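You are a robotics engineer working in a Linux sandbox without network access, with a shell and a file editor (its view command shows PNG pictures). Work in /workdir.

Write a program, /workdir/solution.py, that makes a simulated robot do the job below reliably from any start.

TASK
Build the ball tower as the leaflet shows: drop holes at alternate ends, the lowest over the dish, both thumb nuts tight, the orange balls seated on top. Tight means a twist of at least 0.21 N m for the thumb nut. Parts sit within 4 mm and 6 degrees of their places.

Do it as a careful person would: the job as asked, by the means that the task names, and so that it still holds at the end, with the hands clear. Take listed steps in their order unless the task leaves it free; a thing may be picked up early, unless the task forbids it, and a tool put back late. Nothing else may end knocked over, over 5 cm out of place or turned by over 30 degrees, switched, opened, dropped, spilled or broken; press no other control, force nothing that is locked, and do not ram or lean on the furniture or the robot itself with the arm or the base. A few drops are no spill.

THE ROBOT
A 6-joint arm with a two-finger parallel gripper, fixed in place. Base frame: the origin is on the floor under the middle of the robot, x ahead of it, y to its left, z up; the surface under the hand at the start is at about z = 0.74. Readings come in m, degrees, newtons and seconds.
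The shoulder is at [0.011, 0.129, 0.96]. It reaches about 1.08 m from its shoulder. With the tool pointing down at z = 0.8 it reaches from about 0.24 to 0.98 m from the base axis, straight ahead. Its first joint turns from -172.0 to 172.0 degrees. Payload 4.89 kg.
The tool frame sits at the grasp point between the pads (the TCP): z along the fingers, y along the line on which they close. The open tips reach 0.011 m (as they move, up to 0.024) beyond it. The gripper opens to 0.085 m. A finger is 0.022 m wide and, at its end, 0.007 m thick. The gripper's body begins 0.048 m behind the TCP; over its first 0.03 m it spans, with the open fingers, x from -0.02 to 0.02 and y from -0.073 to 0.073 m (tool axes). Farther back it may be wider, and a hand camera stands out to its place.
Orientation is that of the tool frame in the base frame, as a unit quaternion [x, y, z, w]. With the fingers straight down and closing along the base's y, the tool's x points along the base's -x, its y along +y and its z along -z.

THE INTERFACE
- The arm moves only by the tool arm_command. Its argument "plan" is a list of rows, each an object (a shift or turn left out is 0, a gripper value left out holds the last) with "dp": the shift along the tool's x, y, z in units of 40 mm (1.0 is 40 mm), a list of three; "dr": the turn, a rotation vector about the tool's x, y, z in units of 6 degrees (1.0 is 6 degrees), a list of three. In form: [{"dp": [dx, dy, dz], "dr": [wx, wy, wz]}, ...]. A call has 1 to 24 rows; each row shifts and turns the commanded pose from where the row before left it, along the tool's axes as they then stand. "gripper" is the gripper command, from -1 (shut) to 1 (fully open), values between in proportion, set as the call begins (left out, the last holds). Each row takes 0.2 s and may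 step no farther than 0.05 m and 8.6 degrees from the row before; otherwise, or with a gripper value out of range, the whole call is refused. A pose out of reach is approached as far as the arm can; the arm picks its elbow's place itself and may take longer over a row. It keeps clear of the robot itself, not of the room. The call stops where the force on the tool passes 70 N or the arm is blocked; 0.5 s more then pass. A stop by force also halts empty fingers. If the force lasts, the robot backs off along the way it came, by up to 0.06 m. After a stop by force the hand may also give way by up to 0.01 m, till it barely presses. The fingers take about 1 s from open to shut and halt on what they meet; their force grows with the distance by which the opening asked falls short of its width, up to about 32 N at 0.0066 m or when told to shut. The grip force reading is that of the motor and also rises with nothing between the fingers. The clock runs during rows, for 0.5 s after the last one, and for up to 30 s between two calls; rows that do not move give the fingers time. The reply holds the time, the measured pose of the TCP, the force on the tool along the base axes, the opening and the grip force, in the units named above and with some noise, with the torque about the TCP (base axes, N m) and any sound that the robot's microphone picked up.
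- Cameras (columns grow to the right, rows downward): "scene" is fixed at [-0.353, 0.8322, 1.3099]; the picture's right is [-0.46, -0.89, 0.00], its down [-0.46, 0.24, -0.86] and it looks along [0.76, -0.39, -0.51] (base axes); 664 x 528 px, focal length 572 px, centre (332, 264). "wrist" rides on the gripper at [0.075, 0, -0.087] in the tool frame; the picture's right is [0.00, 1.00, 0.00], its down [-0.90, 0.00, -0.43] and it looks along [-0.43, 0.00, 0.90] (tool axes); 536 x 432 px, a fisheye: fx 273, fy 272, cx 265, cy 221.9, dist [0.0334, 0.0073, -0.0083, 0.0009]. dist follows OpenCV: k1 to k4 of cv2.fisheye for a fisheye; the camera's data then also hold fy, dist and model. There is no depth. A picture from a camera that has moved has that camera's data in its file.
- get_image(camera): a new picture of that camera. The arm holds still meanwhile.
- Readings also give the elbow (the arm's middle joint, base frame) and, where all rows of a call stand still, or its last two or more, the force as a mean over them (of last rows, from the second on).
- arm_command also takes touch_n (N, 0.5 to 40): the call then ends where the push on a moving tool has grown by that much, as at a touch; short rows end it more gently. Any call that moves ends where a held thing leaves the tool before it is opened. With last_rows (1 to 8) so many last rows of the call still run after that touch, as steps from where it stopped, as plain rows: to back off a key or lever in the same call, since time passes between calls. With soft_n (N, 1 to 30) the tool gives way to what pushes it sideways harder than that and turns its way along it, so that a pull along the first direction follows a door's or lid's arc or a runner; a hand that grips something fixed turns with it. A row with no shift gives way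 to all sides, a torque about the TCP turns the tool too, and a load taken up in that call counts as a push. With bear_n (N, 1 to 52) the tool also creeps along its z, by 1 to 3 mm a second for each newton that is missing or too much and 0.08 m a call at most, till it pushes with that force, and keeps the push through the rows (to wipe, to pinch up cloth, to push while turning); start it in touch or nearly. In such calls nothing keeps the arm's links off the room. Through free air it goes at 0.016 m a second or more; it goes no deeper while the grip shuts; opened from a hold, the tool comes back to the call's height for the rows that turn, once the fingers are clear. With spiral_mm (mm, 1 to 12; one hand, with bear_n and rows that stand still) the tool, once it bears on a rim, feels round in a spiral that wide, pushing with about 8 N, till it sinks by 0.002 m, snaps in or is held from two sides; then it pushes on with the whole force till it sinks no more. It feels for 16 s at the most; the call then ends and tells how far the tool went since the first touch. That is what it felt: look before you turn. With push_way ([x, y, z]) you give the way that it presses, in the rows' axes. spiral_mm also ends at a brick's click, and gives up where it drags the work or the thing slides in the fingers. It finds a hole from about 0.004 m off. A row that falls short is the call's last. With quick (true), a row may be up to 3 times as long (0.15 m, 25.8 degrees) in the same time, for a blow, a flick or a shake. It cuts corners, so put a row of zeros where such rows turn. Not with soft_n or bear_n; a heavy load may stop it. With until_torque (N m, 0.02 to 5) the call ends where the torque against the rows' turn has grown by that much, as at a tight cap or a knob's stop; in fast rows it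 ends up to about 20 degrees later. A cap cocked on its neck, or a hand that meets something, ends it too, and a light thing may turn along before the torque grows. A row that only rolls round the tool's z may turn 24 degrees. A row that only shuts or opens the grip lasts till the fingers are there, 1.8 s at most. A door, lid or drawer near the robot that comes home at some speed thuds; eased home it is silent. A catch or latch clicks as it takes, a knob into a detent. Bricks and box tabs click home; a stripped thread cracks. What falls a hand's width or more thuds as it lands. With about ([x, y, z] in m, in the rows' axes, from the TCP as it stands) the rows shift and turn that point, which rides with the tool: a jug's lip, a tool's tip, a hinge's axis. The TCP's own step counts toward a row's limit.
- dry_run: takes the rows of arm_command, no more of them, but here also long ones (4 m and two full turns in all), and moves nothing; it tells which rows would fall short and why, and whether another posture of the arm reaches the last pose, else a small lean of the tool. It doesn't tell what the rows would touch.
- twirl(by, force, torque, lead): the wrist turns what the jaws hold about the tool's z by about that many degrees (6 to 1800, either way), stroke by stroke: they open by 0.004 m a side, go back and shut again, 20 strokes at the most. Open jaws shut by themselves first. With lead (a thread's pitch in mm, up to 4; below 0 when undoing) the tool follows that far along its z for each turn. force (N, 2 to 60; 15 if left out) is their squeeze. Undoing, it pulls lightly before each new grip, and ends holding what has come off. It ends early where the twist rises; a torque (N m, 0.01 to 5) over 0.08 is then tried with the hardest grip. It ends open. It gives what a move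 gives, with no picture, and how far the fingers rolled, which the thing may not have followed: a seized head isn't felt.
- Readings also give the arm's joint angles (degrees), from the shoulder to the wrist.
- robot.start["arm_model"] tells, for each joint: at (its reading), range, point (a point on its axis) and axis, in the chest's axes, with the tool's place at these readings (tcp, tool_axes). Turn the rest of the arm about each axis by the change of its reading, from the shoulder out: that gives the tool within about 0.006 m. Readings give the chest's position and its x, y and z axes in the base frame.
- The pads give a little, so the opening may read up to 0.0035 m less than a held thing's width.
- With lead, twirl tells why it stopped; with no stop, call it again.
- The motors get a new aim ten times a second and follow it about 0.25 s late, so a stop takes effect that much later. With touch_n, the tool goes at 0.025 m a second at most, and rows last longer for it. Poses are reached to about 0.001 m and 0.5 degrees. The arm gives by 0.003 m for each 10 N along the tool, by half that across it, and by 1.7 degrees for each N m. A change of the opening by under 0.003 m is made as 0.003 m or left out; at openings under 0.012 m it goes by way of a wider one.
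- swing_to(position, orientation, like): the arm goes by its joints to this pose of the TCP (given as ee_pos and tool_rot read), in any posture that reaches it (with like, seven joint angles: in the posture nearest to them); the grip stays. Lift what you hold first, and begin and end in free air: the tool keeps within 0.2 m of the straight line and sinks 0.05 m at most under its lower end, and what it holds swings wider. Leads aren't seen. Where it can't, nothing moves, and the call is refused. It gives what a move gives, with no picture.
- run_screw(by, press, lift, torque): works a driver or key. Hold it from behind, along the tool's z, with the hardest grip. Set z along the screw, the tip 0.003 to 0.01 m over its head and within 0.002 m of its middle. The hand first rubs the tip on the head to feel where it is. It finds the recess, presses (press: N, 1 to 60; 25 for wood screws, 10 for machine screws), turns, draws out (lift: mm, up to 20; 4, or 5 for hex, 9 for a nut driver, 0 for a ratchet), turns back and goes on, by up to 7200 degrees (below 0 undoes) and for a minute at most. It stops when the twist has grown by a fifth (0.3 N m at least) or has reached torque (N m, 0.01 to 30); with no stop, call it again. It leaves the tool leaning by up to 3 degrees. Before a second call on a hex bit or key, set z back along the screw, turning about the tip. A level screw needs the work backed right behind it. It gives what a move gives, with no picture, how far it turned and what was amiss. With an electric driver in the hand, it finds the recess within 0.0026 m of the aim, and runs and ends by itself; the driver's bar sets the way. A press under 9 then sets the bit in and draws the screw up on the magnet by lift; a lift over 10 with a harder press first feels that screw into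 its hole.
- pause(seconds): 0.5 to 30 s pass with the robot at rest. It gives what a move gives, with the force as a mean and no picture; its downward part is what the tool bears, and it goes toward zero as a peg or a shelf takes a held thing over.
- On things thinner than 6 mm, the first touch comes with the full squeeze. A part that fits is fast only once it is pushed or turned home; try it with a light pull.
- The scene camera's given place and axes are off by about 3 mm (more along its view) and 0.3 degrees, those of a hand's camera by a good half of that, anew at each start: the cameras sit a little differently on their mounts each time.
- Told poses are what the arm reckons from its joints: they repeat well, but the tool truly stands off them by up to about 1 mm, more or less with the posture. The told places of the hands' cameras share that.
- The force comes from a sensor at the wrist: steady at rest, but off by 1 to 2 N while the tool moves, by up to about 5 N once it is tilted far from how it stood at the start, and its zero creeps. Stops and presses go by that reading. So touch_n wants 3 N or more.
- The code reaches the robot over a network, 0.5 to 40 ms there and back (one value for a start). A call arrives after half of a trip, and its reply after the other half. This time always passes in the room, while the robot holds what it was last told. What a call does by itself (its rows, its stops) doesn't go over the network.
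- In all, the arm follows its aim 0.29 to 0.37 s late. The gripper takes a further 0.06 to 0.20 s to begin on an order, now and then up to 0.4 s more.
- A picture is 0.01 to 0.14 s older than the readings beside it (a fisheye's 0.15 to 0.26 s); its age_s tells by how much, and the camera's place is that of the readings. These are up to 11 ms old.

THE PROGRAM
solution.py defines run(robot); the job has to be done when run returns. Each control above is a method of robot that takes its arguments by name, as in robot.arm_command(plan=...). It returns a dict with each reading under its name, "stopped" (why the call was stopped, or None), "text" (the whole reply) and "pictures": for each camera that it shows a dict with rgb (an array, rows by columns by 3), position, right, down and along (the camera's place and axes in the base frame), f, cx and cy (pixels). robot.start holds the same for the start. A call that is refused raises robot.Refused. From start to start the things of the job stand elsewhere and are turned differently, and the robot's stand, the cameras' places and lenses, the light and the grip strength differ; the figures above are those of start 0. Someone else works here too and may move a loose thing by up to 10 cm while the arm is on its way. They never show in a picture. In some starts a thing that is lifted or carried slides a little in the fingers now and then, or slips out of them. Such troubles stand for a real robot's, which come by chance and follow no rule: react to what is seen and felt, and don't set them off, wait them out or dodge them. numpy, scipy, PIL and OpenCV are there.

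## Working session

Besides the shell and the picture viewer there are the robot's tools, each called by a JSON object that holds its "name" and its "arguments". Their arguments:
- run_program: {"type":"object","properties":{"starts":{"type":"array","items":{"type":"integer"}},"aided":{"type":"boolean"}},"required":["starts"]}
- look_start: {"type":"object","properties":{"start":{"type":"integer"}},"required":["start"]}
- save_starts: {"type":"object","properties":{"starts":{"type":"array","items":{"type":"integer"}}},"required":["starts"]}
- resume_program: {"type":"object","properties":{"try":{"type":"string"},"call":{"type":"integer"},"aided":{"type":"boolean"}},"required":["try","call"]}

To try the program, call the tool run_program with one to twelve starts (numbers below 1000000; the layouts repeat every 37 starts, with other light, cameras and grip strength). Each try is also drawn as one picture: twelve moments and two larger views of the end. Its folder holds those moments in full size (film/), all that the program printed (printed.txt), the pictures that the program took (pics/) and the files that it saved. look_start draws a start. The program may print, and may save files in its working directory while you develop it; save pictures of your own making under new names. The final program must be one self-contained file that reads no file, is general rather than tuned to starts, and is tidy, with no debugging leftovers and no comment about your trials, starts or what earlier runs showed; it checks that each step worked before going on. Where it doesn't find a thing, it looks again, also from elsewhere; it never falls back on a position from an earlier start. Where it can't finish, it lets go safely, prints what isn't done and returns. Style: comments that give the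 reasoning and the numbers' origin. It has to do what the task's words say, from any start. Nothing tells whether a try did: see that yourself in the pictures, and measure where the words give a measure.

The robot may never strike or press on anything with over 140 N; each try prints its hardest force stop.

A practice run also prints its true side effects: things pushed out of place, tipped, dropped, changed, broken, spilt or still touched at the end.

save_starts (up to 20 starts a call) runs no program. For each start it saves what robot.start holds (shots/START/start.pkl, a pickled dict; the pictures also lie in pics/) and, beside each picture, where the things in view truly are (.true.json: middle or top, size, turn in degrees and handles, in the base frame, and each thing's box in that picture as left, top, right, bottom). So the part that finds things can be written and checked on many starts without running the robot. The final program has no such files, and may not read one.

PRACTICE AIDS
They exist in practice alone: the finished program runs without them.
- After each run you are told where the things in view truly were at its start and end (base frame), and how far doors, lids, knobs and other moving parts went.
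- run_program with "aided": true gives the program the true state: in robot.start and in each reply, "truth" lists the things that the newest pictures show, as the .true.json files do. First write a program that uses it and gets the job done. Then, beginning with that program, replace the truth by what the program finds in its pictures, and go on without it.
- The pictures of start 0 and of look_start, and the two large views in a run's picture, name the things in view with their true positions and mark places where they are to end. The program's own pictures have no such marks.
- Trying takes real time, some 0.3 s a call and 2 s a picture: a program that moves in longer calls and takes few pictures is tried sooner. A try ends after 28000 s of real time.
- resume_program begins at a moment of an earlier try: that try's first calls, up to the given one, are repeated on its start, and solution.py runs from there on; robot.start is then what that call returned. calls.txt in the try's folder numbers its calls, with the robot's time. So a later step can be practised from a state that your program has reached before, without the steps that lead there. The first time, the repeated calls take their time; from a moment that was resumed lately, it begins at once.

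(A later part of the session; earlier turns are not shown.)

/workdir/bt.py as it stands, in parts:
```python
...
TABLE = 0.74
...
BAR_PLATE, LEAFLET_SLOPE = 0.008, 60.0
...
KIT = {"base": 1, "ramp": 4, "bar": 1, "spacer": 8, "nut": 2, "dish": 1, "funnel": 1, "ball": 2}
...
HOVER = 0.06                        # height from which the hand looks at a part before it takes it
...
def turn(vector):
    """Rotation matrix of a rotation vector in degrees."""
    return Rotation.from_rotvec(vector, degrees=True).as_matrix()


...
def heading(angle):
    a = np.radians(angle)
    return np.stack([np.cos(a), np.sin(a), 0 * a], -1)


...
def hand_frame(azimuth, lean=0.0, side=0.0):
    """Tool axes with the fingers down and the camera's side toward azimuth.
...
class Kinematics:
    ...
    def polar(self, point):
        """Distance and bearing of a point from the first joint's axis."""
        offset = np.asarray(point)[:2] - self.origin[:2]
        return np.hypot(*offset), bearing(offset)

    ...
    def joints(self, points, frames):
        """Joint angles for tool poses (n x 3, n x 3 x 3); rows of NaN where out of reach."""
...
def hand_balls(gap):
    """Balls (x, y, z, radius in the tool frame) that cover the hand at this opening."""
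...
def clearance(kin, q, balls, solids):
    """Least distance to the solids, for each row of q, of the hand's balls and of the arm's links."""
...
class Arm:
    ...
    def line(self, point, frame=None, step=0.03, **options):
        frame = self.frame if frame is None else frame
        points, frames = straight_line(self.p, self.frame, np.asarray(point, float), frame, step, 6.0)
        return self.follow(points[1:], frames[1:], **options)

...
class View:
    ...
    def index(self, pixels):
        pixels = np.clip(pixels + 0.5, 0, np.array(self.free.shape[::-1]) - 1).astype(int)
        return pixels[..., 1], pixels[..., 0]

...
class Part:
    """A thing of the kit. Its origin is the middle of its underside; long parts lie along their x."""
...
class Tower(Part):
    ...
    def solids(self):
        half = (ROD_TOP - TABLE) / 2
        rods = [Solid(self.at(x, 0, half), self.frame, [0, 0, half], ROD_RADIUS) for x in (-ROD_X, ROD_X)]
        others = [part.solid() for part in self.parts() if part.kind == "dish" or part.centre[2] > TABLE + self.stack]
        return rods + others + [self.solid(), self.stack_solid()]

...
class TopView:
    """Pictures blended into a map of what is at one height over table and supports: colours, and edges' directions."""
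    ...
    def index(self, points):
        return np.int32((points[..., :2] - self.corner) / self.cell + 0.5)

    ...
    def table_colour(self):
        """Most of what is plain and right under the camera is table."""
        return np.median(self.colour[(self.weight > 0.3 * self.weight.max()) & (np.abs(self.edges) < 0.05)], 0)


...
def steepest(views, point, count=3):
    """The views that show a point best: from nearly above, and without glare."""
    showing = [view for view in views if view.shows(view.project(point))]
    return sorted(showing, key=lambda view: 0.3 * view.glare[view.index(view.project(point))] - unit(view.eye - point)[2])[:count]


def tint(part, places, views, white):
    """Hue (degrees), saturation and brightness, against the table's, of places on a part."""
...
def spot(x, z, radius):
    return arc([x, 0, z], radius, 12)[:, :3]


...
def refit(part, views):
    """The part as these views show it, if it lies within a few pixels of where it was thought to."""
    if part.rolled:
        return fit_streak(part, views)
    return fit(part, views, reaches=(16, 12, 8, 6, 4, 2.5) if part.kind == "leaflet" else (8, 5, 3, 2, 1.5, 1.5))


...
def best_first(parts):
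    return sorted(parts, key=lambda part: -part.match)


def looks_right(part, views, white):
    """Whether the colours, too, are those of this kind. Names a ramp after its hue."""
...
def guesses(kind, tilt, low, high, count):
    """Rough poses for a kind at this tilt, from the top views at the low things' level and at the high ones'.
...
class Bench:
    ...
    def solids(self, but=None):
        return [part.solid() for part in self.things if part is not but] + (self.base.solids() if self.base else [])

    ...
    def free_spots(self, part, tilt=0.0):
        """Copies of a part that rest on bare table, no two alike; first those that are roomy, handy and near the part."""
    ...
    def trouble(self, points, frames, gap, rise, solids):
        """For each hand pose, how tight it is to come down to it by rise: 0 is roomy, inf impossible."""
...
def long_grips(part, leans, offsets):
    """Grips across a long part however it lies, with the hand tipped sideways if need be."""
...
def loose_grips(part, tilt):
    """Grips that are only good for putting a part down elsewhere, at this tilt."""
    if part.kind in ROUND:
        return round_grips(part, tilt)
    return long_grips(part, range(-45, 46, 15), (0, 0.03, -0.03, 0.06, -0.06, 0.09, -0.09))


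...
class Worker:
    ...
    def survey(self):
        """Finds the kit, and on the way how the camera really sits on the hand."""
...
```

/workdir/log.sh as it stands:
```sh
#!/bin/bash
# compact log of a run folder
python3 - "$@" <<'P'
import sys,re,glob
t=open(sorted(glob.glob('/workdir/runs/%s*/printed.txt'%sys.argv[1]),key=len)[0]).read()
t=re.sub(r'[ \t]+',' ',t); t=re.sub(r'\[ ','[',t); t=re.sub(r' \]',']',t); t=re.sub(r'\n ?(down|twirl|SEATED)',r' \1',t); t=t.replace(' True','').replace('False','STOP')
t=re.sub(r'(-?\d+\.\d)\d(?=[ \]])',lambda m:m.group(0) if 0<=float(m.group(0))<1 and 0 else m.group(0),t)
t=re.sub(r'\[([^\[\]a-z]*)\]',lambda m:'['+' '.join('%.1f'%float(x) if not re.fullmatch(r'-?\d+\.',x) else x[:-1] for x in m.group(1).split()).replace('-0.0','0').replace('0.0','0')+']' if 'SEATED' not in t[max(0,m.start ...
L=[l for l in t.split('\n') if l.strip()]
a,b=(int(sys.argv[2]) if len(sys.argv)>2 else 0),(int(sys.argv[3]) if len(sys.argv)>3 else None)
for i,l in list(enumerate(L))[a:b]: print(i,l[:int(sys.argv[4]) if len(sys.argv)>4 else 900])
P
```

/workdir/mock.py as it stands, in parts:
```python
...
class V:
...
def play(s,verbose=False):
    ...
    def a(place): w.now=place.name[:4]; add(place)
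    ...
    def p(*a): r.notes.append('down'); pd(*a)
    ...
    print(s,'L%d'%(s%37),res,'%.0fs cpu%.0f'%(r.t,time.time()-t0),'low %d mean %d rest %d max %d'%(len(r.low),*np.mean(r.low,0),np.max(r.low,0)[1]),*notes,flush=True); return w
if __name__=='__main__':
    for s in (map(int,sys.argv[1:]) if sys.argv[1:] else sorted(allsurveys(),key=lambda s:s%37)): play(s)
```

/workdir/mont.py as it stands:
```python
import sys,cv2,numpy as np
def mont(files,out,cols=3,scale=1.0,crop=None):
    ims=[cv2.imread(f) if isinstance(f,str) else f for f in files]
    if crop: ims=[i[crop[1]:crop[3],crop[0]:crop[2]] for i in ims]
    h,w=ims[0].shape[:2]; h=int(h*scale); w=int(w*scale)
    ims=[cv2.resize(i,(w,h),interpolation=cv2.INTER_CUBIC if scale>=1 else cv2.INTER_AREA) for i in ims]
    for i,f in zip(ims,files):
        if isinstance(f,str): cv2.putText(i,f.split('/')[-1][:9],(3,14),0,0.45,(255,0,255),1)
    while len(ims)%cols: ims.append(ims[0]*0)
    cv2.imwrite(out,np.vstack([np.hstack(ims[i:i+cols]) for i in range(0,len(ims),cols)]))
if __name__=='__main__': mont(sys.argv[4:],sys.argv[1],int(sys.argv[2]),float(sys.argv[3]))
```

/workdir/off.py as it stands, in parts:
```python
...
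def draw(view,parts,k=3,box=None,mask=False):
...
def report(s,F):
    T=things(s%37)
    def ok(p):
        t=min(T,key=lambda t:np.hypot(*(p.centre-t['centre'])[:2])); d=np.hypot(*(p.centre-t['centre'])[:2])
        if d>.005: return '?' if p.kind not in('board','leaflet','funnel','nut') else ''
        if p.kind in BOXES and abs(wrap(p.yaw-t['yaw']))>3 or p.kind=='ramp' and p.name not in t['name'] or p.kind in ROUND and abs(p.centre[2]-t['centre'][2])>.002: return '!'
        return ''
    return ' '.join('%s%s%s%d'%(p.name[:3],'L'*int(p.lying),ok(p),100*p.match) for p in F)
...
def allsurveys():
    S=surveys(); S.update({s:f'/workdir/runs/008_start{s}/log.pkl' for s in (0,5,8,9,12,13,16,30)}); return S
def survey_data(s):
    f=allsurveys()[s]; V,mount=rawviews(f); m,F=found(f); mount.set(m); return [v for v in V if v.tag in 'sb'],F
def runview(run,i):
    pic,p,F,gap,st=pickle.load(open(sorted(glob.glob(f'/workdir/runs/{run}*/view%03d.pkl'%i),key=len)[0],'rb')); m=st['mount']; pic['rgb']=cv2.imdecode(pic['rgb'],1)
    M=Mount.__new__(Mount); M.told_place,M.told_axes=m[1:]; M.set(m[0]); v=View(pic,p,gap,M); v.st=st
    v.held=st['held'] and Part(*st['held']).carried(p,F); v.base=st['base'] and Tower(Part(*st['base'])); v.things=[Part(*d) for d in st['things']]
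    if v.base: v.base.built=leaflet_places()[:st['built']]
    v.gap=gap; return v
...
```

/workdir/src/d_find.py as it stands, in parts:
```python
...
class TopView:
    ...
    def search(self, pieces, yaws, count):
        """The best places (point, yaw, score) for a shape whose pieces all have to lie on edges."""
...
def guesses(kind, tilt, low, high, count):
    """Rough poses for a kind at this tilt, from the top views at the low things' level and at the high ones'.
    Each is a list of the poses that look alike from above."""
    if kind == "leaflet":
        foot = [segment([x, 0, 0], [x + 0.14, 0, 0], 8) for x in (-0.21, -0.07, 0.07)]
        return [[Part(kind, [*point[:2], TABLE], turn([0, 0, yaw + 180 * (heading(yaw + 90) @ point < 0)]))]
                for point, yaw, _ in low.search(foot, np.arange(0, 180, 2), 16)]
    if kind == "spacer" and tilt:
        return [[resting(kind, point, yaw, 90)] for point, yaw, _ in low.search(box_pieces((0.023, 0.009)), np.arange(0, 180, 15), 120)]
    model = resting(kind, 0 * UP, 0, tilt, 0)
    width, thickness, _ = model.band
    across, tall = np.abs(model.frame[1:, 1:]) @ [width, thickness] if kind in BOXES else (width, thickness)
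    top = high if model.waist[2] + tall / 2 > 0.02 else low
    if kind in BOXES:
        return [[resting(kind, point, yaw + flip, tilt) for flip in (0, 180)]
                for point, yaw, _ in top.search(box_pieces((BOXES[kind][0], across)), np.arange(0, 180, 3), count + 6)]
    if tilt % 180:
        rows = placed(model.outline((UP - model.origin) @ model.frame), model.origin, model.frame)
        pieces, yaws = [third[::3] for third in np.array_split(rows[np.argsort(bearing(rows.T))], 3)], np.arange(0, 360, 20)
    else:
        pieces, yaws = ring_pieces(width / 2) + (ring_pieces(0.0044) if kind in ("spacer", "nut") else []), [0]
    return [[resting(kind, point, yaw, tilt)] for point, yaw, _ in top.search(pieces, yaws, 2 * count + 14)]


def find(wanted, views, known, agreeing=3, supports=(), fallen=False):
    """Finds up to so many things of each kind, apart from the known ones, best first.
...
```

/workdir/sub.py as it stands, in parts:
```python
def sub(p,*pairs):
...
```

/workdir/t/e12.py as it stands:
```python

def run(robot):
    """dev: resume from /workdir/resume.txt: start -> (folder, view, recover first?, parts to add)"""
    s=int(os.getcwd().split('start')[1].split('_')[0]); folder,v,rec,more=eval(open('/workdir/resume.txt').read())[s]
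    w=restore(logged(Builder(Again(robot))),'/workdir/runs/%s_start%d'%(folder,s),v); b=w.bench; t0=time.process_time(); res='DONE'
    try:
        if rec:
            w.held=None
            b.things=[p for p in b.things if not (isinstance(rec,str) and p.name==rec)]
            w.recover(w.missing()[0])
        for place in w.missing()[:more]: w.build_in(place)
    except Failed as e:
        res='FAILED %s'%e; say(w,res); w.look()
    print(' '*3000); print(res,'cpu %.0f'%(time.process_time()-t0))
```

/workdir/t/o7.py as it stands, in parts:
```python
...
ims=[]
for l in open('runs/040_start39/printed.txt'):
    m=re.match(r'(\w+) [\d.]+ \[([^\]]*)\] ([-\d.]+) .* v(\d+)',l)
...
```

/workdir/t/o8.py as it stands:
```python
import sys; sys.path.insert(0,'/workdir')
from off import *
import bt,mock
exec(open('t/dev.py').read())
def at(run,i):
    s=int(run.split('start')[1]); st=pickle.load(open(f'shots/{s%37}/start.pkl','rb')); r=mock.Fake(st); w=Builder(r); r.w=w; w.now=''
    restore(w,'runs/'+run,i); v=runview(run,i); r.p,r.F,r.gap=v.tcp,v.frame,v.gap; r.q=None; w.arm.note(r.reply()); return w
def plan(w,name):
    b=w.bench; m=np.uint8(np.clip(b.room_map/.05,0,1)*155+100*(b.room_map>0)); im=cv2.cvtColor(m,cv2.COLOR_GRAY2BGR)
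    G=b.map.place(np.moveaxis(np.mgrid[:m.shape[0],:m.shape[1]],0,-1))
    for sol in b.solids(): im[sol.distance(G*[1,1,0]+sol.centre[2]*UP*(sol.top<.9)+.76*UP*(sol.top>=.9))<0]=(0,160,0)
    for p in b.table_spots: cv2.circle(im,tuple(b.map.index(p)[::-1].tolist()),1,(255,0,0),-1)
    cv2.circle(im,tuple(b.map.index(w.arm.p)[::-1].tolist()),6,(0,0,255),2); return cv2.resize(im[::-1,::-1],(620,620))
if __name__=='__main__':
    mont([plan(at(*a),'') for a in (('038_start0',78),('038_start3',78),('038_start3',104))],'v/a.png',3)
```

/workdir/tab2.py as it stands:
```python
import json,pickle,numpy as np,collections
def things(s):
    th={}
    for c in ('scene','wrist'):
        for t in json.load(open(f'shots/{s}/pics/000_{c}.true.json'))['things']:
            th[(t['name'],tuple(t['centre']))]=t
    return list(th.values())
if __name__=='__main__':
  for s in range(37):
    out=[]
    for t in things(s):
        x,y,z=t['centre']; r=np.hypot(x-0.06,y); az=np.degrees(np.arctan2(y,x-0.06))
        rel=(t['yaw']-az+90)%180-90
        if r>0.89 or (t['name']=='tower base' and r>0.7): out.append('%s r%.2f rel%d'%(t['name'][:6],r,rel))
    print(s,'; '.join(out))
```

```bash
cd /workdir && cat > /tmp/d2.py <<'E'
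import sys; sys.path.insert(0,'/workdir'); sys.path.insert(0,'/workdir/t')
from o8 import *
for run,v in (('043_start60',87),('043_start64',105)):
    w=at(run,v); b=w.bench
    part=[p for p in b.things if p.kind=='bar'][0]; print(part.origin,part.yaw,w.kin.polar(part.origin),w.kin.polar(part.at(.05,0,0)))
    G=loose_grips(part,0); print(len(G)); L=[]
    for g in G:
        c=b.trouble(g.point[None],g.frame[None],g.opening,HOVER,b.solids(but=part))[0]
        q=w.kin.joints(g.point,g.frame)
        if not np.isnan(q[0,0]): L.append((c,g.cost,g.spot*1000,np.degrees(np.arcsin(g.frame[2,:2])).round(),np.array(clearance(w.kin,q,hand_balls(g.opening),b.solids(but=part))).T*1000,q[0,2]))
    L.sort(key=lambda l:(l[0]+l[1],-l[4].min())); print(len(L))
    for l in L[:8]: print(*l)
E
python3 /tmp/d2.py | head -50
```

```text
[0.94 0.51 0.74] 142.22088671614165 (1.0174644483484385, 30.338444581466234) (0.9999063226153889, 32.998031015579755)
1630
126
inf 5.664195735027981 [60.   -2.87 16.53] [ 0. 21.] [[39.53  0.13]] 17.992650771222912
inf 5.664195735027983 [60.   -2.87 16.53] [  0. -21.] [[39.53  0.13]] 17.992650771222912
inf 4.739434837048464 [50.   13.53 16.39] [ 0. 18.] [[48.35 -1.35]] 19.903904621874144
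inf 4.739434837048464 [50.   13.53 16.39] [  0. -18.] [[48.35 -1.35]] 19.903904621874254
inf 6.86454542357399 [50.   12.75 16.69] [14. 24.] [[44.05 -8.2 ]] 16.496616132163886
inf 6.864545423573989 [50.   12.75 16.69] [-14. -24.] [[44.05 -8.2 ]] 16.49661613216402
inf 4.914195735027981 [ 0.   -2.87 16.53] [-14.  21.] [[38.52 -9.39]] 13.192839616178327
inf 4.914195735027983 [ 0.   -2.87 16.53] [ 14. -21.] [[38.52 -9.39]] 13.192839616178327
[0.97 0.47 0.74] -33.10174597225086 (1.0257733664648965, 27.22382476556767) (1.0514247758669335, 24.855811366533892)
1630
116
1.900605221427576 5.373116594048621 [-90.     1.25  16.1 ] [-30.   9.] [[43.41 16.1 ]] 21.955994677072603
2.046331898926244 5.373116594048622 [-90.     1.25  16.1 ] [30. -9.] [[43.41 16.1 ]] 21.955994677072603
3.0099751144395586 4.804781046317267 [-90.     0.84  16.04] [-30.   6.] [[46.1  18.66]] 13.75668070846796
1.7415095439052302 6.123116594048622 [-90.     1.25  16.1 ] [44. -9.] [[33.6 37.9]] 23.03861880518663
2.3190143171275506 5.554781046317268 [-90.     0.84  16.04] [45. -6.] [[36.22 39.28]] 17.960492443331386
3.1566845822808585 4.804781046317268 [-90.     0.84  16.04] [30. -6.] [[46.1  18.66]] 13.75668070846796
2.0301019701545253 5.968523992661943 [-90.     1.66  16.17] [-29.  12.] [[40.61 13.66]] 27.66383661517896
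2.174511785544775 5.968523992661944 [-90.     1.66  16.17] [ 29. -12.] [[40.61 13.66]] 27.66383661517896
```

```bash
cd /workdir && cat > /tmp/d2.py <<'E'
import sys; sys.path.insert(0,'/workdir'); sys.path.insert(0,'/workdir/t')
from o8 import *
for run,v in (('043_start60',87),('043_start8',96)):
    w=at(run,v); b=w.bench
    part=[p for p in b.things if p.kind=='bar'][0]; print(part.origin,part.yaw,w.kin.polar(part.origin),w.kin.polar(part.at(.05,0,0)))
    G=long_grips(part,range(-48,49,6),np.arange(-.105,.11,.015)); print(len(G)); L=[]
    q=w.kin.joints([g.point for g in G],[g.frame for g in G]); G=[g for g,a in zip(G,q) if not np.isnan(a[0])]
    for g in G:
        c=b.trouble(g.point[None],g.frame[None],g.opening,HOVER,b.solids(but=part))[0]
        q=w.kin.joints(g.point,g.frame)
        if np.isfinite(c): L.append((round(c,1),round(g.cost,1),g.spot*1000,np.degrees(np.arcsin(g.frame[2,:2])).round(),np.array(clearance(w.kin,q,hand_balls(g.opening),b.solids(but=part))).T*1000,q[0,2].round()))
    L.sort(key=lambda l:(l[0]+l[1],-l[4].min())); print(len(L))
    for l in L[:14:2]: print(*l)
E
python3 /tmp/d2.py | head -50; cat > /tmp/d3.py <<'E'
import sys; sys.path.insert(0,'/workdir'); sys.path.insert(0,'/workdir/t')
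import mock; from mock import *
w=play(64); b=w.bench
part=[p for p in b.things if p.kind=='bar'][0]
G=loose_grips(part,0); L=[]
q=w.kin.joints([g.point for g in G],[g.frame for g in G]); G=[g for g,a in zip(G,q) if not np.isnan(a[0])]
C=[b.trouble(g.point[None],g.frame[None],g.opening,HOVER,b.solids(but=part))[0] for g in G]; print(len(G),np.isfinite(C).sum(),[p.name for p in b.things],part.origin,part.yaw)
from o8 import plan
cv2.imwrite('v/a.png',plan(w,''))
S=list(itertools.islice(b.free_spots(part,0),40)); print(len(S),[ (s.origin[:2].round(2),round(s.yaw)) for s in S[:40:2]])
E
python3 /tmp/d3.py
```

```text
[0.94 0.51 0.74] 142.22088671614165 (1.0174644483484385, 30.338444581466234) (0.9999063226153889, 32.998031015579755)
8026
0
[0.99 0.51 0.74] -74.97622339067271 (1.0581171866841677, 28.71238432037698) (1.0474121300866068, 26.05400670082344)
8026
16
1.1 7.4 [ 50.   -12.37  16.87] [-11. -27.] [[41.7  26.88]] 16.0
0.9 7.7 [ 50.   -12.37  16.87] [16. 27.] [[41.03 38.32]] 17.0
0.2 8.5 [ 50.   -12.    17.07] [-16. -30.] [[38.3  30.44]] 24.0
1.8 7.1 [ 50.   -12.37  16.87] [ 5. 27.] [[41.68 22.21]] 12.0
2.2 7.9 [ 50.   -12.    17.07] [  5. -30.] [[38.94 22.58]] 8.0
2.0 8.2 [ 50.   -12.    17.07] [-10. -30.] [[38.95 16.95]] 23.0
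1.2 9.3 [ 50.   -11.64  17.29] [-15. -33.] [[35.45 24.04]] 29.0
64 L27 FAILED the bar lies where the hand cannot get at it 547s cpu12 low 9 mean 332 rest 148 max 243 yell(-15,9) down
116 0 ['leaflet', 'leaflet', 'board', 'bar', 'funnel', 'nut', 'nut', 'ball', 'ball'] [0.97 0.47 0.74] -33.10582104818774
40 [(array([0.65, 0.42]), 30), (array([0.65, 0.42]), 60), (array([0.65, 0.42]), 105), (array([0.69, 0.42]), 45), (array([0.69, 0.42]), 90), (array([0.62, 0.44]), 0), (array([0.62, 0.46]), 30), (array([0.63, 0.46]), 60), (array([0.69, 0.44]), 15), (array([0.6 , 0.42]), 30), (array([0.6 , 0.42]), 60), (array([0.65, 0.39]), 135), (array([0.67, 0.46]), 45), (array([0.67, 0.46]), 75), (array([0.73, 0.44]), 15), (array([0.69, 0.37]), 105), (array([0.6 , 0.39]), 150), (array([0.58, 0.47]), 30), (array([0.58, 0.44]), 0), (array([0.7 , 0.47]), 165)]
```

```bash
cd /workdir && cat > /tmp/d2.py <<'E'
import sys; sys.path.insert(0,'/workdir'); sys.path.insert(0,'/workdir/t')
from o8 import *
w=at('043_start60',87); b=w.bench
part=[p for p in b.things if p.kind=='bar'][0]
for x in (-.05,0,.05,.1):
  print('x',x)
  for lean in range(-40,41,10):
    row=[]
    for side in range(12,61,6):
        F=hand_frame(part.yaw,lean,side)
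        if F[:2,2]@heading(30)[:2]<0: F=hand_frame(part.yaw,lean,-side)
        q=w.kin.joints(part.at(x,0,.024)-.018*F[:,2],F)
        row.append('   .' if np.isnan(q[0,0]) else '%4.0f'%(1000*clearance(w.kin,q,hand_balls(.02),b.solids(but=part))[1][0]))
    print('%4d'%lean,*row)
E
python3 /tmp/d2.py; cat >> /tmp/d3.py <<'E'
for p in b.things[:2]: print(p.origin,p.yaw,p.match)
w2=__import__('o8').at('043_start64',105)
for p in w2.bench.things[:2]: print(p.kind,p.origin,p.yaw,p.match)
E
python3 /tmp/d3.py | tail -4
```

```text
x -0.05
 -40    .    .    .    .    .    .    .    .    .
 -30    .    .    .    .    .    .    .    .    .
 -20    .    .    .    .    .    .    .    .    .
 -10    .    .    .    .    .   50   55   45   12
   0    .    .    .    .    8   14   19   25    4
  10    .    .    .  -27  -29  -24  -18  -12   -6
  20    .    .  -15  -32  -46  -59  -56  -51  -45
  30    .    .  -16  -26  -38  -49  -57  -63  -66
  40    .    .    .  -37  -44  -48  -44  -49  -53
x 0
 -40    .    .    .    .    .    .    .    .    .
 -30    .    .    .    .    .    .    .    .    .
 -20    .    .    .    .    .   40   45   49   17
 -10    .    .    .    .    1    6   11   17    9
   0    .    .    .  -29  -36  -31  -26  -19  -11
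  10    .    .  -15  -43  -60  -63  -57  -51  -46
  20    .    .  -25  -42  -57  -68  -63  -64  -58
  30    .  -43  -49  -54  -63  -59  -68  -63  -66
  40    .    .  -73  -75  -63  -63  -71  -78  -74
x 0.05
 -40    .    .    .    .    .    .    .    .    .
 -30    .    .    .    .    .   29   32   35   24
 -20    .    .    .    2   -7   -4    1    6   12
 -10    .    .  -10  -26  -43  -38  -33  -25  -17
   0    .    .   -9  -34  -59  -64  -60  -50  -43
  10    .  -16  -24  -47  -67  -65  -59  -58  -67
  20    .  -54  -44  -60  -71  -62  -63  -55  -65
  30    .  -42  -52  -68  -77  -70  -63  -66  -61
  40    .    .  -76  -71  -70  -76  -76  -74  -70
x 0.1
 -40    .    .    .    .    .    .   16   18   20
 -30    .    .    .    .  -17  -15  -12   -8   -3
 -20    .    .  -10  -29  -49  -47  -43  -34  -27
 -10    .    .   -9  -28  -54  -66  -57  -50  -47
   0    .  -14  -31  -36  -59  -63  -51  -65  -61
  10    .  -43  -43  -56  -60  -62  -54  -67  -59
  20  -25  -36  -44  -63  -67  -65  -54  -63  -63
  30    .  -35  -59  -76  -78  -66  -64  -57  -63
  40    .    .  -75  -68  -72  -79  -76  -70  -66
[0.69 0.69 0.74] -46.98169685395779 0.9286551495550935
[0.29 1.11 0.74] -45.0884518504899 0.9057297926664037
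leaflet [0.29 1.11 0.74] -45.085466067098096 0.0
board [0.49 0.61 0.74] 134.9381626548593 0.0
```

View /workdir/v/a.png

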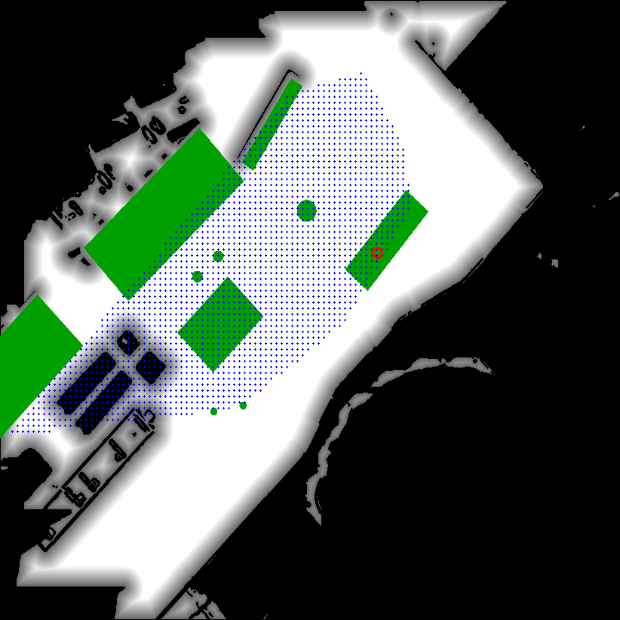

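```bash
cd /workdir && ./log.sh 043_start64 0 6 500; cat > /tmp/d4.py <<'E'
import sys; sys.path.insert(0,'/workdir')
from off import *
V=[runview('043_start64',i) for i in range(17)]; m=runview('043_start64',20).mount
for v in V: v.mount=m
print([v.tcp.round(2).tolist() for v in V][12:])
low,high=(TopView(V,TABLE+h) for h in (.012,.025)); white=low.table_colour()
for poses in guesses('leaflet',0,low,high,2):
    p=poses[0]; S=steepest(V,p.centre,6); r=refit(p,S); print(p.origin,round(p.yaw),'->',r.origin,round(r.yaw),round(r.match,2),len(S),looks_right(r,S,white))
L=Part('leaflet',[.69,.69,.74],turn([0,0,-47])); S=steepest(V,L.centre,6); r=refit(L,S); print(r.origin,r.yaw,r.match)
mont([draw(v,[r],1) for v in S]+[cv2.resize(np.uint8(low.colour[::-1,::-1,::-1]),(536,432)),cv2.resize(cv2.cvtColor(np.uint8(255*abs(low.edges[::-1,::-1])),8),(536,432))],'v/a.png',4)
E
python3 /tmp/d4.py
```

```text
0 survey [0.9 1.1 -4.4 0.1 -0.1 0.1] lea90 boa91 red87 yel84 blu78 bar77 fun93 dis92 nut82 nut81 bal81 bal81 spa78 spa78 spa78 spa76 spa73 spa73 spa73 spa70 | t58 c35 v16
1 take dish 0 [12 0] 0.86 [-0.3 0.6] gap 48.0 28.3 held 0.71 [-0.3 0.3 -0.1] [0 -0.5 0] low 462 237 [heard: thud] LOST at [0.7 0.3 1.1] Trying again, since the dish is not in the fingers.
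2 MISHAP | t93 c46 v18
3 missing ramp 1 [(array([844.25, 176.9 , 747.5]), 180, 0.8, 0)] | t127 c63 v25
4 inspect green [844.2 176.9 747.5] 180 0.8 4 -> (array([844.43, 177.15, 747.5]), 0, 0.67) | t153 c73 v29
5 missing dish 1 [(array([661.02, 332.2 , 748.]), 0, 0.92, 118), (array([815.35, 733.63, 748.]), 180, 0.37, 8)] | t153 c73 v29
[[0.86, 0.0, 1.06], [0.68, 0.15, 1.02], [0.71, 0.15, 1.02], [0.71, 0.18, 1.03], [0.68, 0.18, 1.02]]
[-0.06  0.63  0.74] -46 -> [-0.07  0.63  0.74] -46 0.28 3 False
[0.11 0.92 0.74] -46 -> [0.11 0.92 0.74] -45 0.23 6 False
[0.1  0.47 0.74] -44 -> [0.09 0.48 0.74] -45 0.26 3 False
[-0.08  0.56  0.74] -46 -> [-0.09  0.56  0.74] -46 0.19 2 False
[0.67 0.7  0.74] -46 -> [0.68 0.7  0.74] -47 0.6 6 False
[0.91 0.49 0.74] -36 -> [0.91 0.49 0.74] -36 0.21 6 False
[0.23 0.97 0.74] -46 -> [0.22 0.98 0.74] -46 0.26 5 False
[0.95 0.46 0.74] -34 -> [0.94 0.47 0.74] -35 0.25 6 False
[0.86 0.23 0.74] -50 -> [0.87 0.23 0.74] -49 0.24 6 False
[0.97 0.46 0.74] -32 -> [0.96 0.45 0.74] -34 0.33 6 False
[0.21 0.92 0.74] -44 -> [0.21 0.92 0.74] -45 0.21 5 False
[0.18 0.95 0.74] -44 -> [0.19 0.94 0.74] -45 0.25 5 False
[0.3  1.09 0.74] -44 -> [0.29 1.11 0.74] -45 0.9 2 True
[0.33 1.07 0.74] -44 -> [0.33 1.07 0.74] -45 0.69 2 False
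[0.96 0.24 0.74] -40 -> [0.95 0.24 0.74] -40 0.29 6 False
[1.03 0.27 0.74] -44 -> [1.03 0.27 0.74] -45 0.29 6 False
[0.69 0.69 0.74] -47.01013839398099 0.9317362996445866
```

View /workdir/v/a.png

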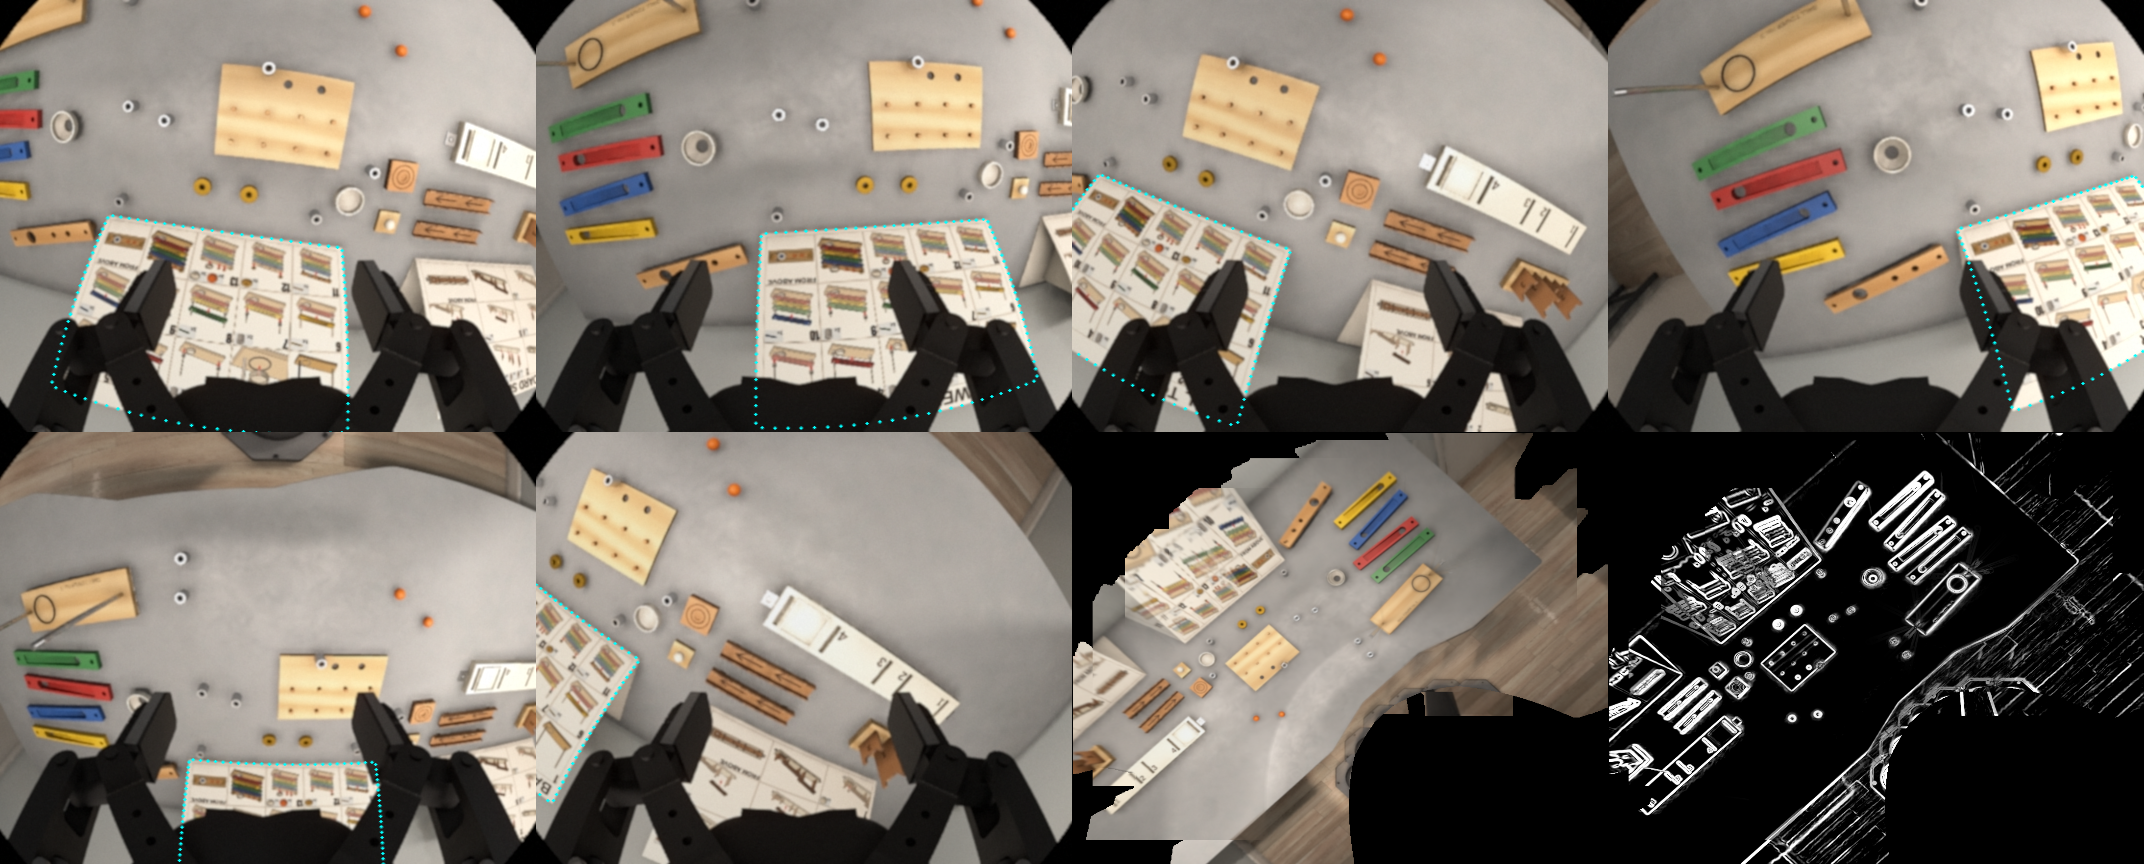

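```bash
cd /workdir && python3 - <<'E'
from sub import sub
sub('src/d_find.py',
("""        return [[Part(kind, [*point[:2], TABLE], turn([0, 0, yaw + 180 * (heading(yaw + 90) @ point < 0)]))]
                for point, yaw, _ in low.search(foot, np.arange(0, 180, 2), 16)]""",
"""        return [[Part(kind, [*point[:2], TABLE] + along * heading(yaw), turn([0, 0, yaw + 180 * (heading(yaw + 90) @ point < 0)]))
                 for along in (0, 0.022, -0.022)] for point, yaw, _ in low.search(foot, np.arange(0, 180, 2), 14)]"""))
E
./build.sh t/dev.py t/e12.py; cat > t/r1.py <<'E'
"""regression: the survey's last find on all saved surveys"""
import sys,time,os; sys.path.insert(0,'/workdir')
from off import *
def data(key):
    if isinstance(key,int): V,F=survey_data(key); return V,[p for p in F if p.kind=='base'][0],key
    n=int(re.search(r'survey.*v(\d+)',open(f'runs/{key}/printed.txt').read()).group(1))+1
    V=[runview(key,i) for i in range(n)]; last=runview(key,n)
    for v in V: v.mount=last.mount
    return V,last.base,int(key.split('start')[1])
import re
def keys(): return sorted(allsurveys())+[f.split('/')[1] for f in sorted(glob.glob('runs/0[4-9]*/printed.txt')) if re.search(r'^survey.*v\d+',open(f).read(),re.M) and os.path.exists(f.replace('printed.txt','view020.pkl'))]
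if __name__=='__main__':
    K=keys()[int(sys.argv[1])::2] if sys.argv[1] in '01' else [int(a) if a.isdigit() else a for a in sys.argv[1:]]
    for key in K:
        V,base,s=data(key); t=time.time(); W={**KIT,'base':0,'leaflet':2,'board':1}; F=find(W,V,[base])
        miss={k:n-sum(p.kind==k for p in F) for k,n in W.items() if n!=sum(p.kind==k for p in F)}
        rep=report(s,F).split(); print(key,'%.0fs'%(time.time()-t),miss or '',*[r for r in rep if '?' in r or '!' in r or int(re.search(r'\d+',r).group())<60],end=' | ',flush=True)
E
python3 t/r1.py 0 > /tmp/r0.txt & python3 t/r1.py 1 > /tmp/r1.txt; wait; cat /tmp/r0.txt /tmp/r1.txt
```

```text
0 6s {'leaflet': 1} bal?87 | 8 6s {'leaflet': 1} bal?90 | 12 6s  bal?90 | 16 6s {'leaflet': 1} bal?86 | 38 5s {'leaflet': 1} bal?90 | 40 6s {'leaflet': 1} bal?84 | 43 6s  bal?80 | 47 7s {'spacer': 1, 'leaflet': 1} boa59 bal?83 | 51 7s {'spacer': 1, 'leaflet': 1} bal?90 | 54 6s  bal?89 | 56 6s {'leaflet': 1} bal?87 | 58 5s {'leaflet': 1} bal?91 | 60 5s {'leaflet': 1} bal?88 | 62 5s {'leaflet': 1} bal?85 | 64 5s  bal?81 | 66 5s  bal?90 | 69 5s {'leaflet': 1} bal?89 | 71 5s {'leaflet': 1} bal?81 | 73 6s  bal?90 | 043_start0 7s  bal?87 | 043_start60 6s {'leaflet': 1} bal?88 | 043_start71 5s {'leaflet': 1} bal?84 | 5 6s  bal?90 | 9 6s {'leaflet': 1} bal?91 | 13 6s {'leaflet': 1} bal?92 | 30 6s  bal?90 | 39 5s {'leaflet': 1} bal?89 | 41 6s {'leaflet': 1} bal?90 | 44 7s  bal?87 | 48 7s {'leaflet': 1} bal?78 | 52 6s  bal?86 | 55 6s  bal?83 | 57 6s {'leaflet': 1} bal?81 | 59 6s {'leaflet': 1} bal?85 | 61 6s {'leaflet': 1} bal?89 | 63 6s  bal?86 | 65 7s  bal?88 | 68 5s  bal?89 | 70 5s {'leaflet': 1} bal?88 | 72 6s {'leaflet': 1} bal?91 | 84 6s  bal?89 | 043_start41 6s {'leaflet': 1} bal?91 | 043_start64 5s {'ramp': 1} bal?81 | 043_start8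 6s {'leaflet': 1} bal?89 | 
```

```bash
cd /workdir && cat > /tmp/d5.py <<'E'
import sys; sys.path.insert(0,'/workdir'); sys.path.insert(0,'/workdir/t')
from r1 import *
ims=[]
for key in [0,8,16,38,40,47,51,56,58,60,62,69,71,9,13,39,41,48,57,59,61,70,72]:
    V,F=survey_data(key); top=TopView(V,TABLE+.01,.004); im=np.uint8(top.colour[...,::-1]).copy()
    for p in F:
        c=top.index(p.origin)[::-1].tolist()
        if p.kind=='leaflet': cv2.line(im,top.index(p.at(-.21,0,0))[::-1].tolist(),top.index(p.at(.21,0,0))[::-1].tolist(),(255,0,255),2)
        else: cv2.circle(im,c,2,(255,255,0),-1)
    im=cv2.resize(im[::-1,::-1],(330,330),interpolation=cv2.INTER_AREA); cv2.putText(im,str(key),(5,20),0,.7,(255,0,255),2); ims.append(im)
mont(ims,'v/a.png',6)
E
python3 /tmp/d5.py
```

```text
(no output)
```

View /workdir/v/a.png

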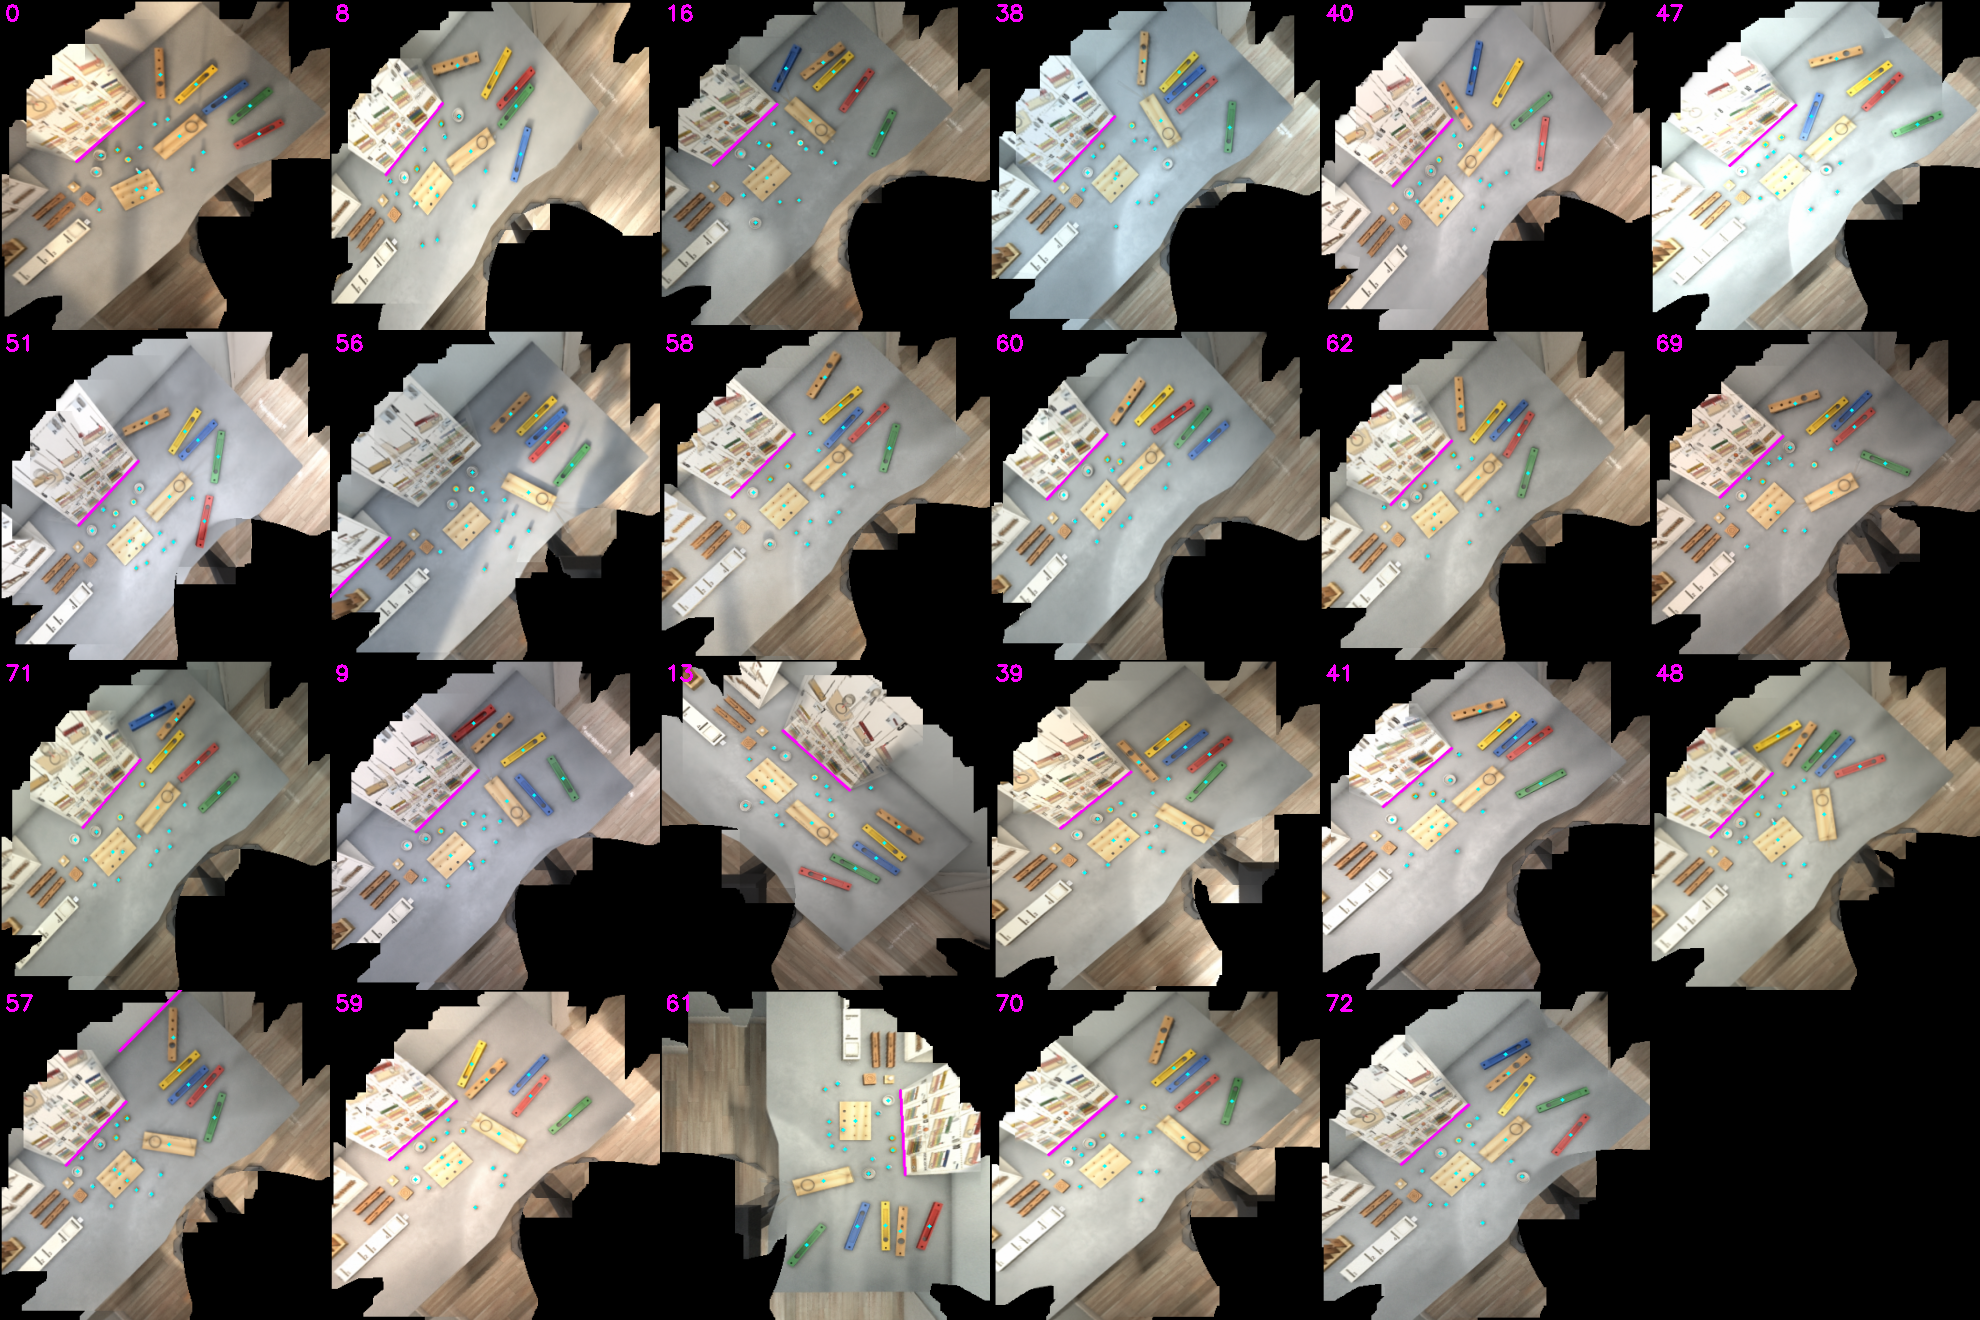

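```bash
cd /workdir && cat > /tmp/d6.py <<'E'
import sys; sys.path.insert(0,'/workdir'); sys.path.insert(0,'/workdir/t')
from r1 import *
for key in keys()[int(sys.argv[1])::2]:
    V,base,s=data(key); low=TopView(V,TABLE+.012); white=low.table_colour(); R=[]
    for poses in guesses('leaflet',0,low,low,2):
        if not steepest(V,poses[0].centre,6): continue
        r=best_first(refit(p,steepest(V,p.centre,6)) for p in poses)[0]; S=steepest(V,r.centre,6)
        face = np.vstack([spot(x, 0, 0.06) for x in (-.13,0,.13)]) @ turn([LEAFLET_SLOPE, 0, 0]).T + 0.1 * turn([LEAFLET_SLOPE, 0, 0])[:, 1]
        if r.match>.55 and all(np.linalg.norm(r.origin-o[0])>.01 for o in R): R.append((r.origin,r.match,tint(r,face,S,white)[2],len(S),np.linalg.norm(r.origin-base.origin)))
    R.sort(key=lambda r:-r[1]); print(str(key)[-8:],' '.join('%.2f/%.1f/%d/%.1f'%r[1:] for r in R),end=' | ')
E
python3 /tmp/d6.py 0 > /tmp/r0.txt & python3 /tmp/d6.py 1 > /tmp/r1.txt; wait; cat /tmp/r0.txt /tmp/r1.txt
cat > /tmp/d7.py <<'E'
import sys; sys.path.insert(0,'/workdir'); sys.path.insert(0,'/workdir/t')
from r1 import *
V,base,s=data('043_start64'); low=TopView(V,TABLE+.012); white=low.table_colour()
for poses in guesses('ramp',0,low,low,4):
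    r=best_first(refit(p,steepest(V,p.centre)) for p in poses)[0]; print(poses[0].origin,round(poses[0].yaw),r.origin,round(r.match,2),looks_right(r,steepest(V,r.centre),white),r.name)
E
echo; python3 /tmp/d7.py
```

```text
0 0.92/1.3/6/0.3 0.68/0.9/2/0.8 0.66/1.4/2/0.6 0.61/0.6/4/0.6 | 8 0.83/1.0/6/0.3 | 12 0.92/1.2/6/0.3 0.89/1.5/3/0.9 0.59/1.1/6/0.3 | 16 0.93/1.1/6/0.3 0.83/1.0/2/0.5 0.74/1.0/6/0.4 0.64/1.0/3/0.4 | 38 0.91/1.1/6/0.4 0.66/1.1/2/0.9 | 40 0.76/1.1/6/0.3 | 43 0.93/1.1/6/0.3 0.88/1.3/3/0.8 0.76/0.9/2/0.5 | 47 0.81/1.1/6/0.3 | 51 0.85/1.0/6/0.3 0.69/0.9/6/0.5 0.58/0.9/5/0.5 | 54 0.88/1.1/6/0.3 0.88/1.4/3/0.7 0.76/0.9/3/0.6 | 56 0.91/0.9/6/0.4 0.89/1.1/2/0.9 0.84/1.0/2/0.6 0.63/1.0/5/0.5 | 58 0.94/1.1/6/0.3 0.67/1.3/3/0.8 | 60 0.93/1.1/6/0.3 | 62 0.93/1.2/6/0.3 | 64 0.93/1.1/6/0.5 0.90/1.1/2/1.0 | 66 0.91/1.1/6/0.4 0.90/1.2/5/0.9 | 69 0.93/1.2/6/0.4 | 71 0.94/1.2/6/0.2 | 73 0.93/1.1/6/0.3 0.88/1.2/2/0.8 0.73/1.0/2/0.5 0.70/1.0/2/0.5 | 3_start0 0.87/1.3/6/0.3 0.71/1.2/3/0.5 0.64/0.9/2/0.8 0.61/0.6/4/0.6 | _start60 0.93/1.1/6/0.3 | _start71 0.94/1.1/6/0.2 | 5 0.93/1.1/6/0.4 0.88/1.4/1/0.9 | 9 0.92/1.1/6/0.3 0.66/0.9/5/0.5 0.62/0.9/3/0.5 0.60/0.9/6/0.4 | 13 0.87/1.2/6/0.3 | 30 0.92/1.2/6/0.3 0.90/1.3/4/0.8 0.73/1.1/4/0.6 | 39 0.93/1.1/6/0.4 0.61/0.8/3/0.7 | 41 0.90/1.1/6/0.3 | 44 0.92/1.1/6/0.4 0.87/1.3/5/0.7 0.64/1.2/3/0.7 0.61/1.0/4/0.7 | 48 0.91/1.1/6/0.4 | 52 0.91/1.1/3/0.9 0.85/1.1/6/0.4 0.70/0.8/4/0.5 0.68/0.9/4/0.6 0.63/1.1/4/0.9 0.62/0.9/4/0.5 | 55 0.91/1.1/6/0.4 0.90/1.1/2/0.9 0.63/0.9/4/0.6 | 57 0.93/1.2/6/0.4 0.84/1.0/2/0.6 0.75/1.0/5/0.5 0.67/1.0/6/0.5 0.64/1.3/3/0.8 | 59 0.91/1.1/6/0.3 | 61 0.93/1.3/6/0.4 0.61/1.0/4/0.6 0.61/1.2/6/0.4 0.57/1.1/4/0.6 | 63 0.93/1.1/6/0.4 0.88/1.1/2/0.8 0.64/0.9/4/0.6 | 65 0.92/1.2/6/0.4 0.91/1.2/5/0.9 0.80/1.0/1/0.9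 0.76/1.1/2/0.7 0.58/1.0/2/0.9 | 68 0.90/1.1/5/0.8 0.89/1.1/6/0.4 | 70 0.92/1.1/6/0.4 | 72 0.93/1.1/6/0.3 | 84 0.90/1.1/2/0.8 0.90/1.2/6/0.3 0.76/1.1/2/0.6 | _start41 0.90/1.1/6/0.3 | _start64 0.93/1.1/6/0.5 0.90/1.1/2/1.0 | 3_start8 0.93/1.0/6/0.3 | 
[1.03 0.29 0.74] 135 [1.03 0.29 0.74] 0.84 True yellow
[0.96 0.25 0.74] 141 [0.97 0.25 0.74] 0.79 True blue
[0.88 0.23 0.74] 132 [0.89 0.23 0.74] 0.88 True red
[0.84 0.17 0.74] 135 [0.84 0.17 0.74] 0.3 True green
[0.98 0.48 0.74] 147 [0.98 0.48 0.74] 0.25 True yellow
[0.33 0.98 0.74] 135 [0.33 0.98 0.74] 0.23 False blue
[0.36 0.96 0.74] 132 [0.36 0.96 0.74] 0.42 True red
[0.86 0.26 0.74] 129 [0.86 0.26 0.74] 0.56 True red
[0.38 0.93 0.74] 132 [0.38 0.93 0.74] 0.37 True yellow
[0.29 0.93 0.74] 138 [0.28 0.94 0.74] 0.4 False blue
```

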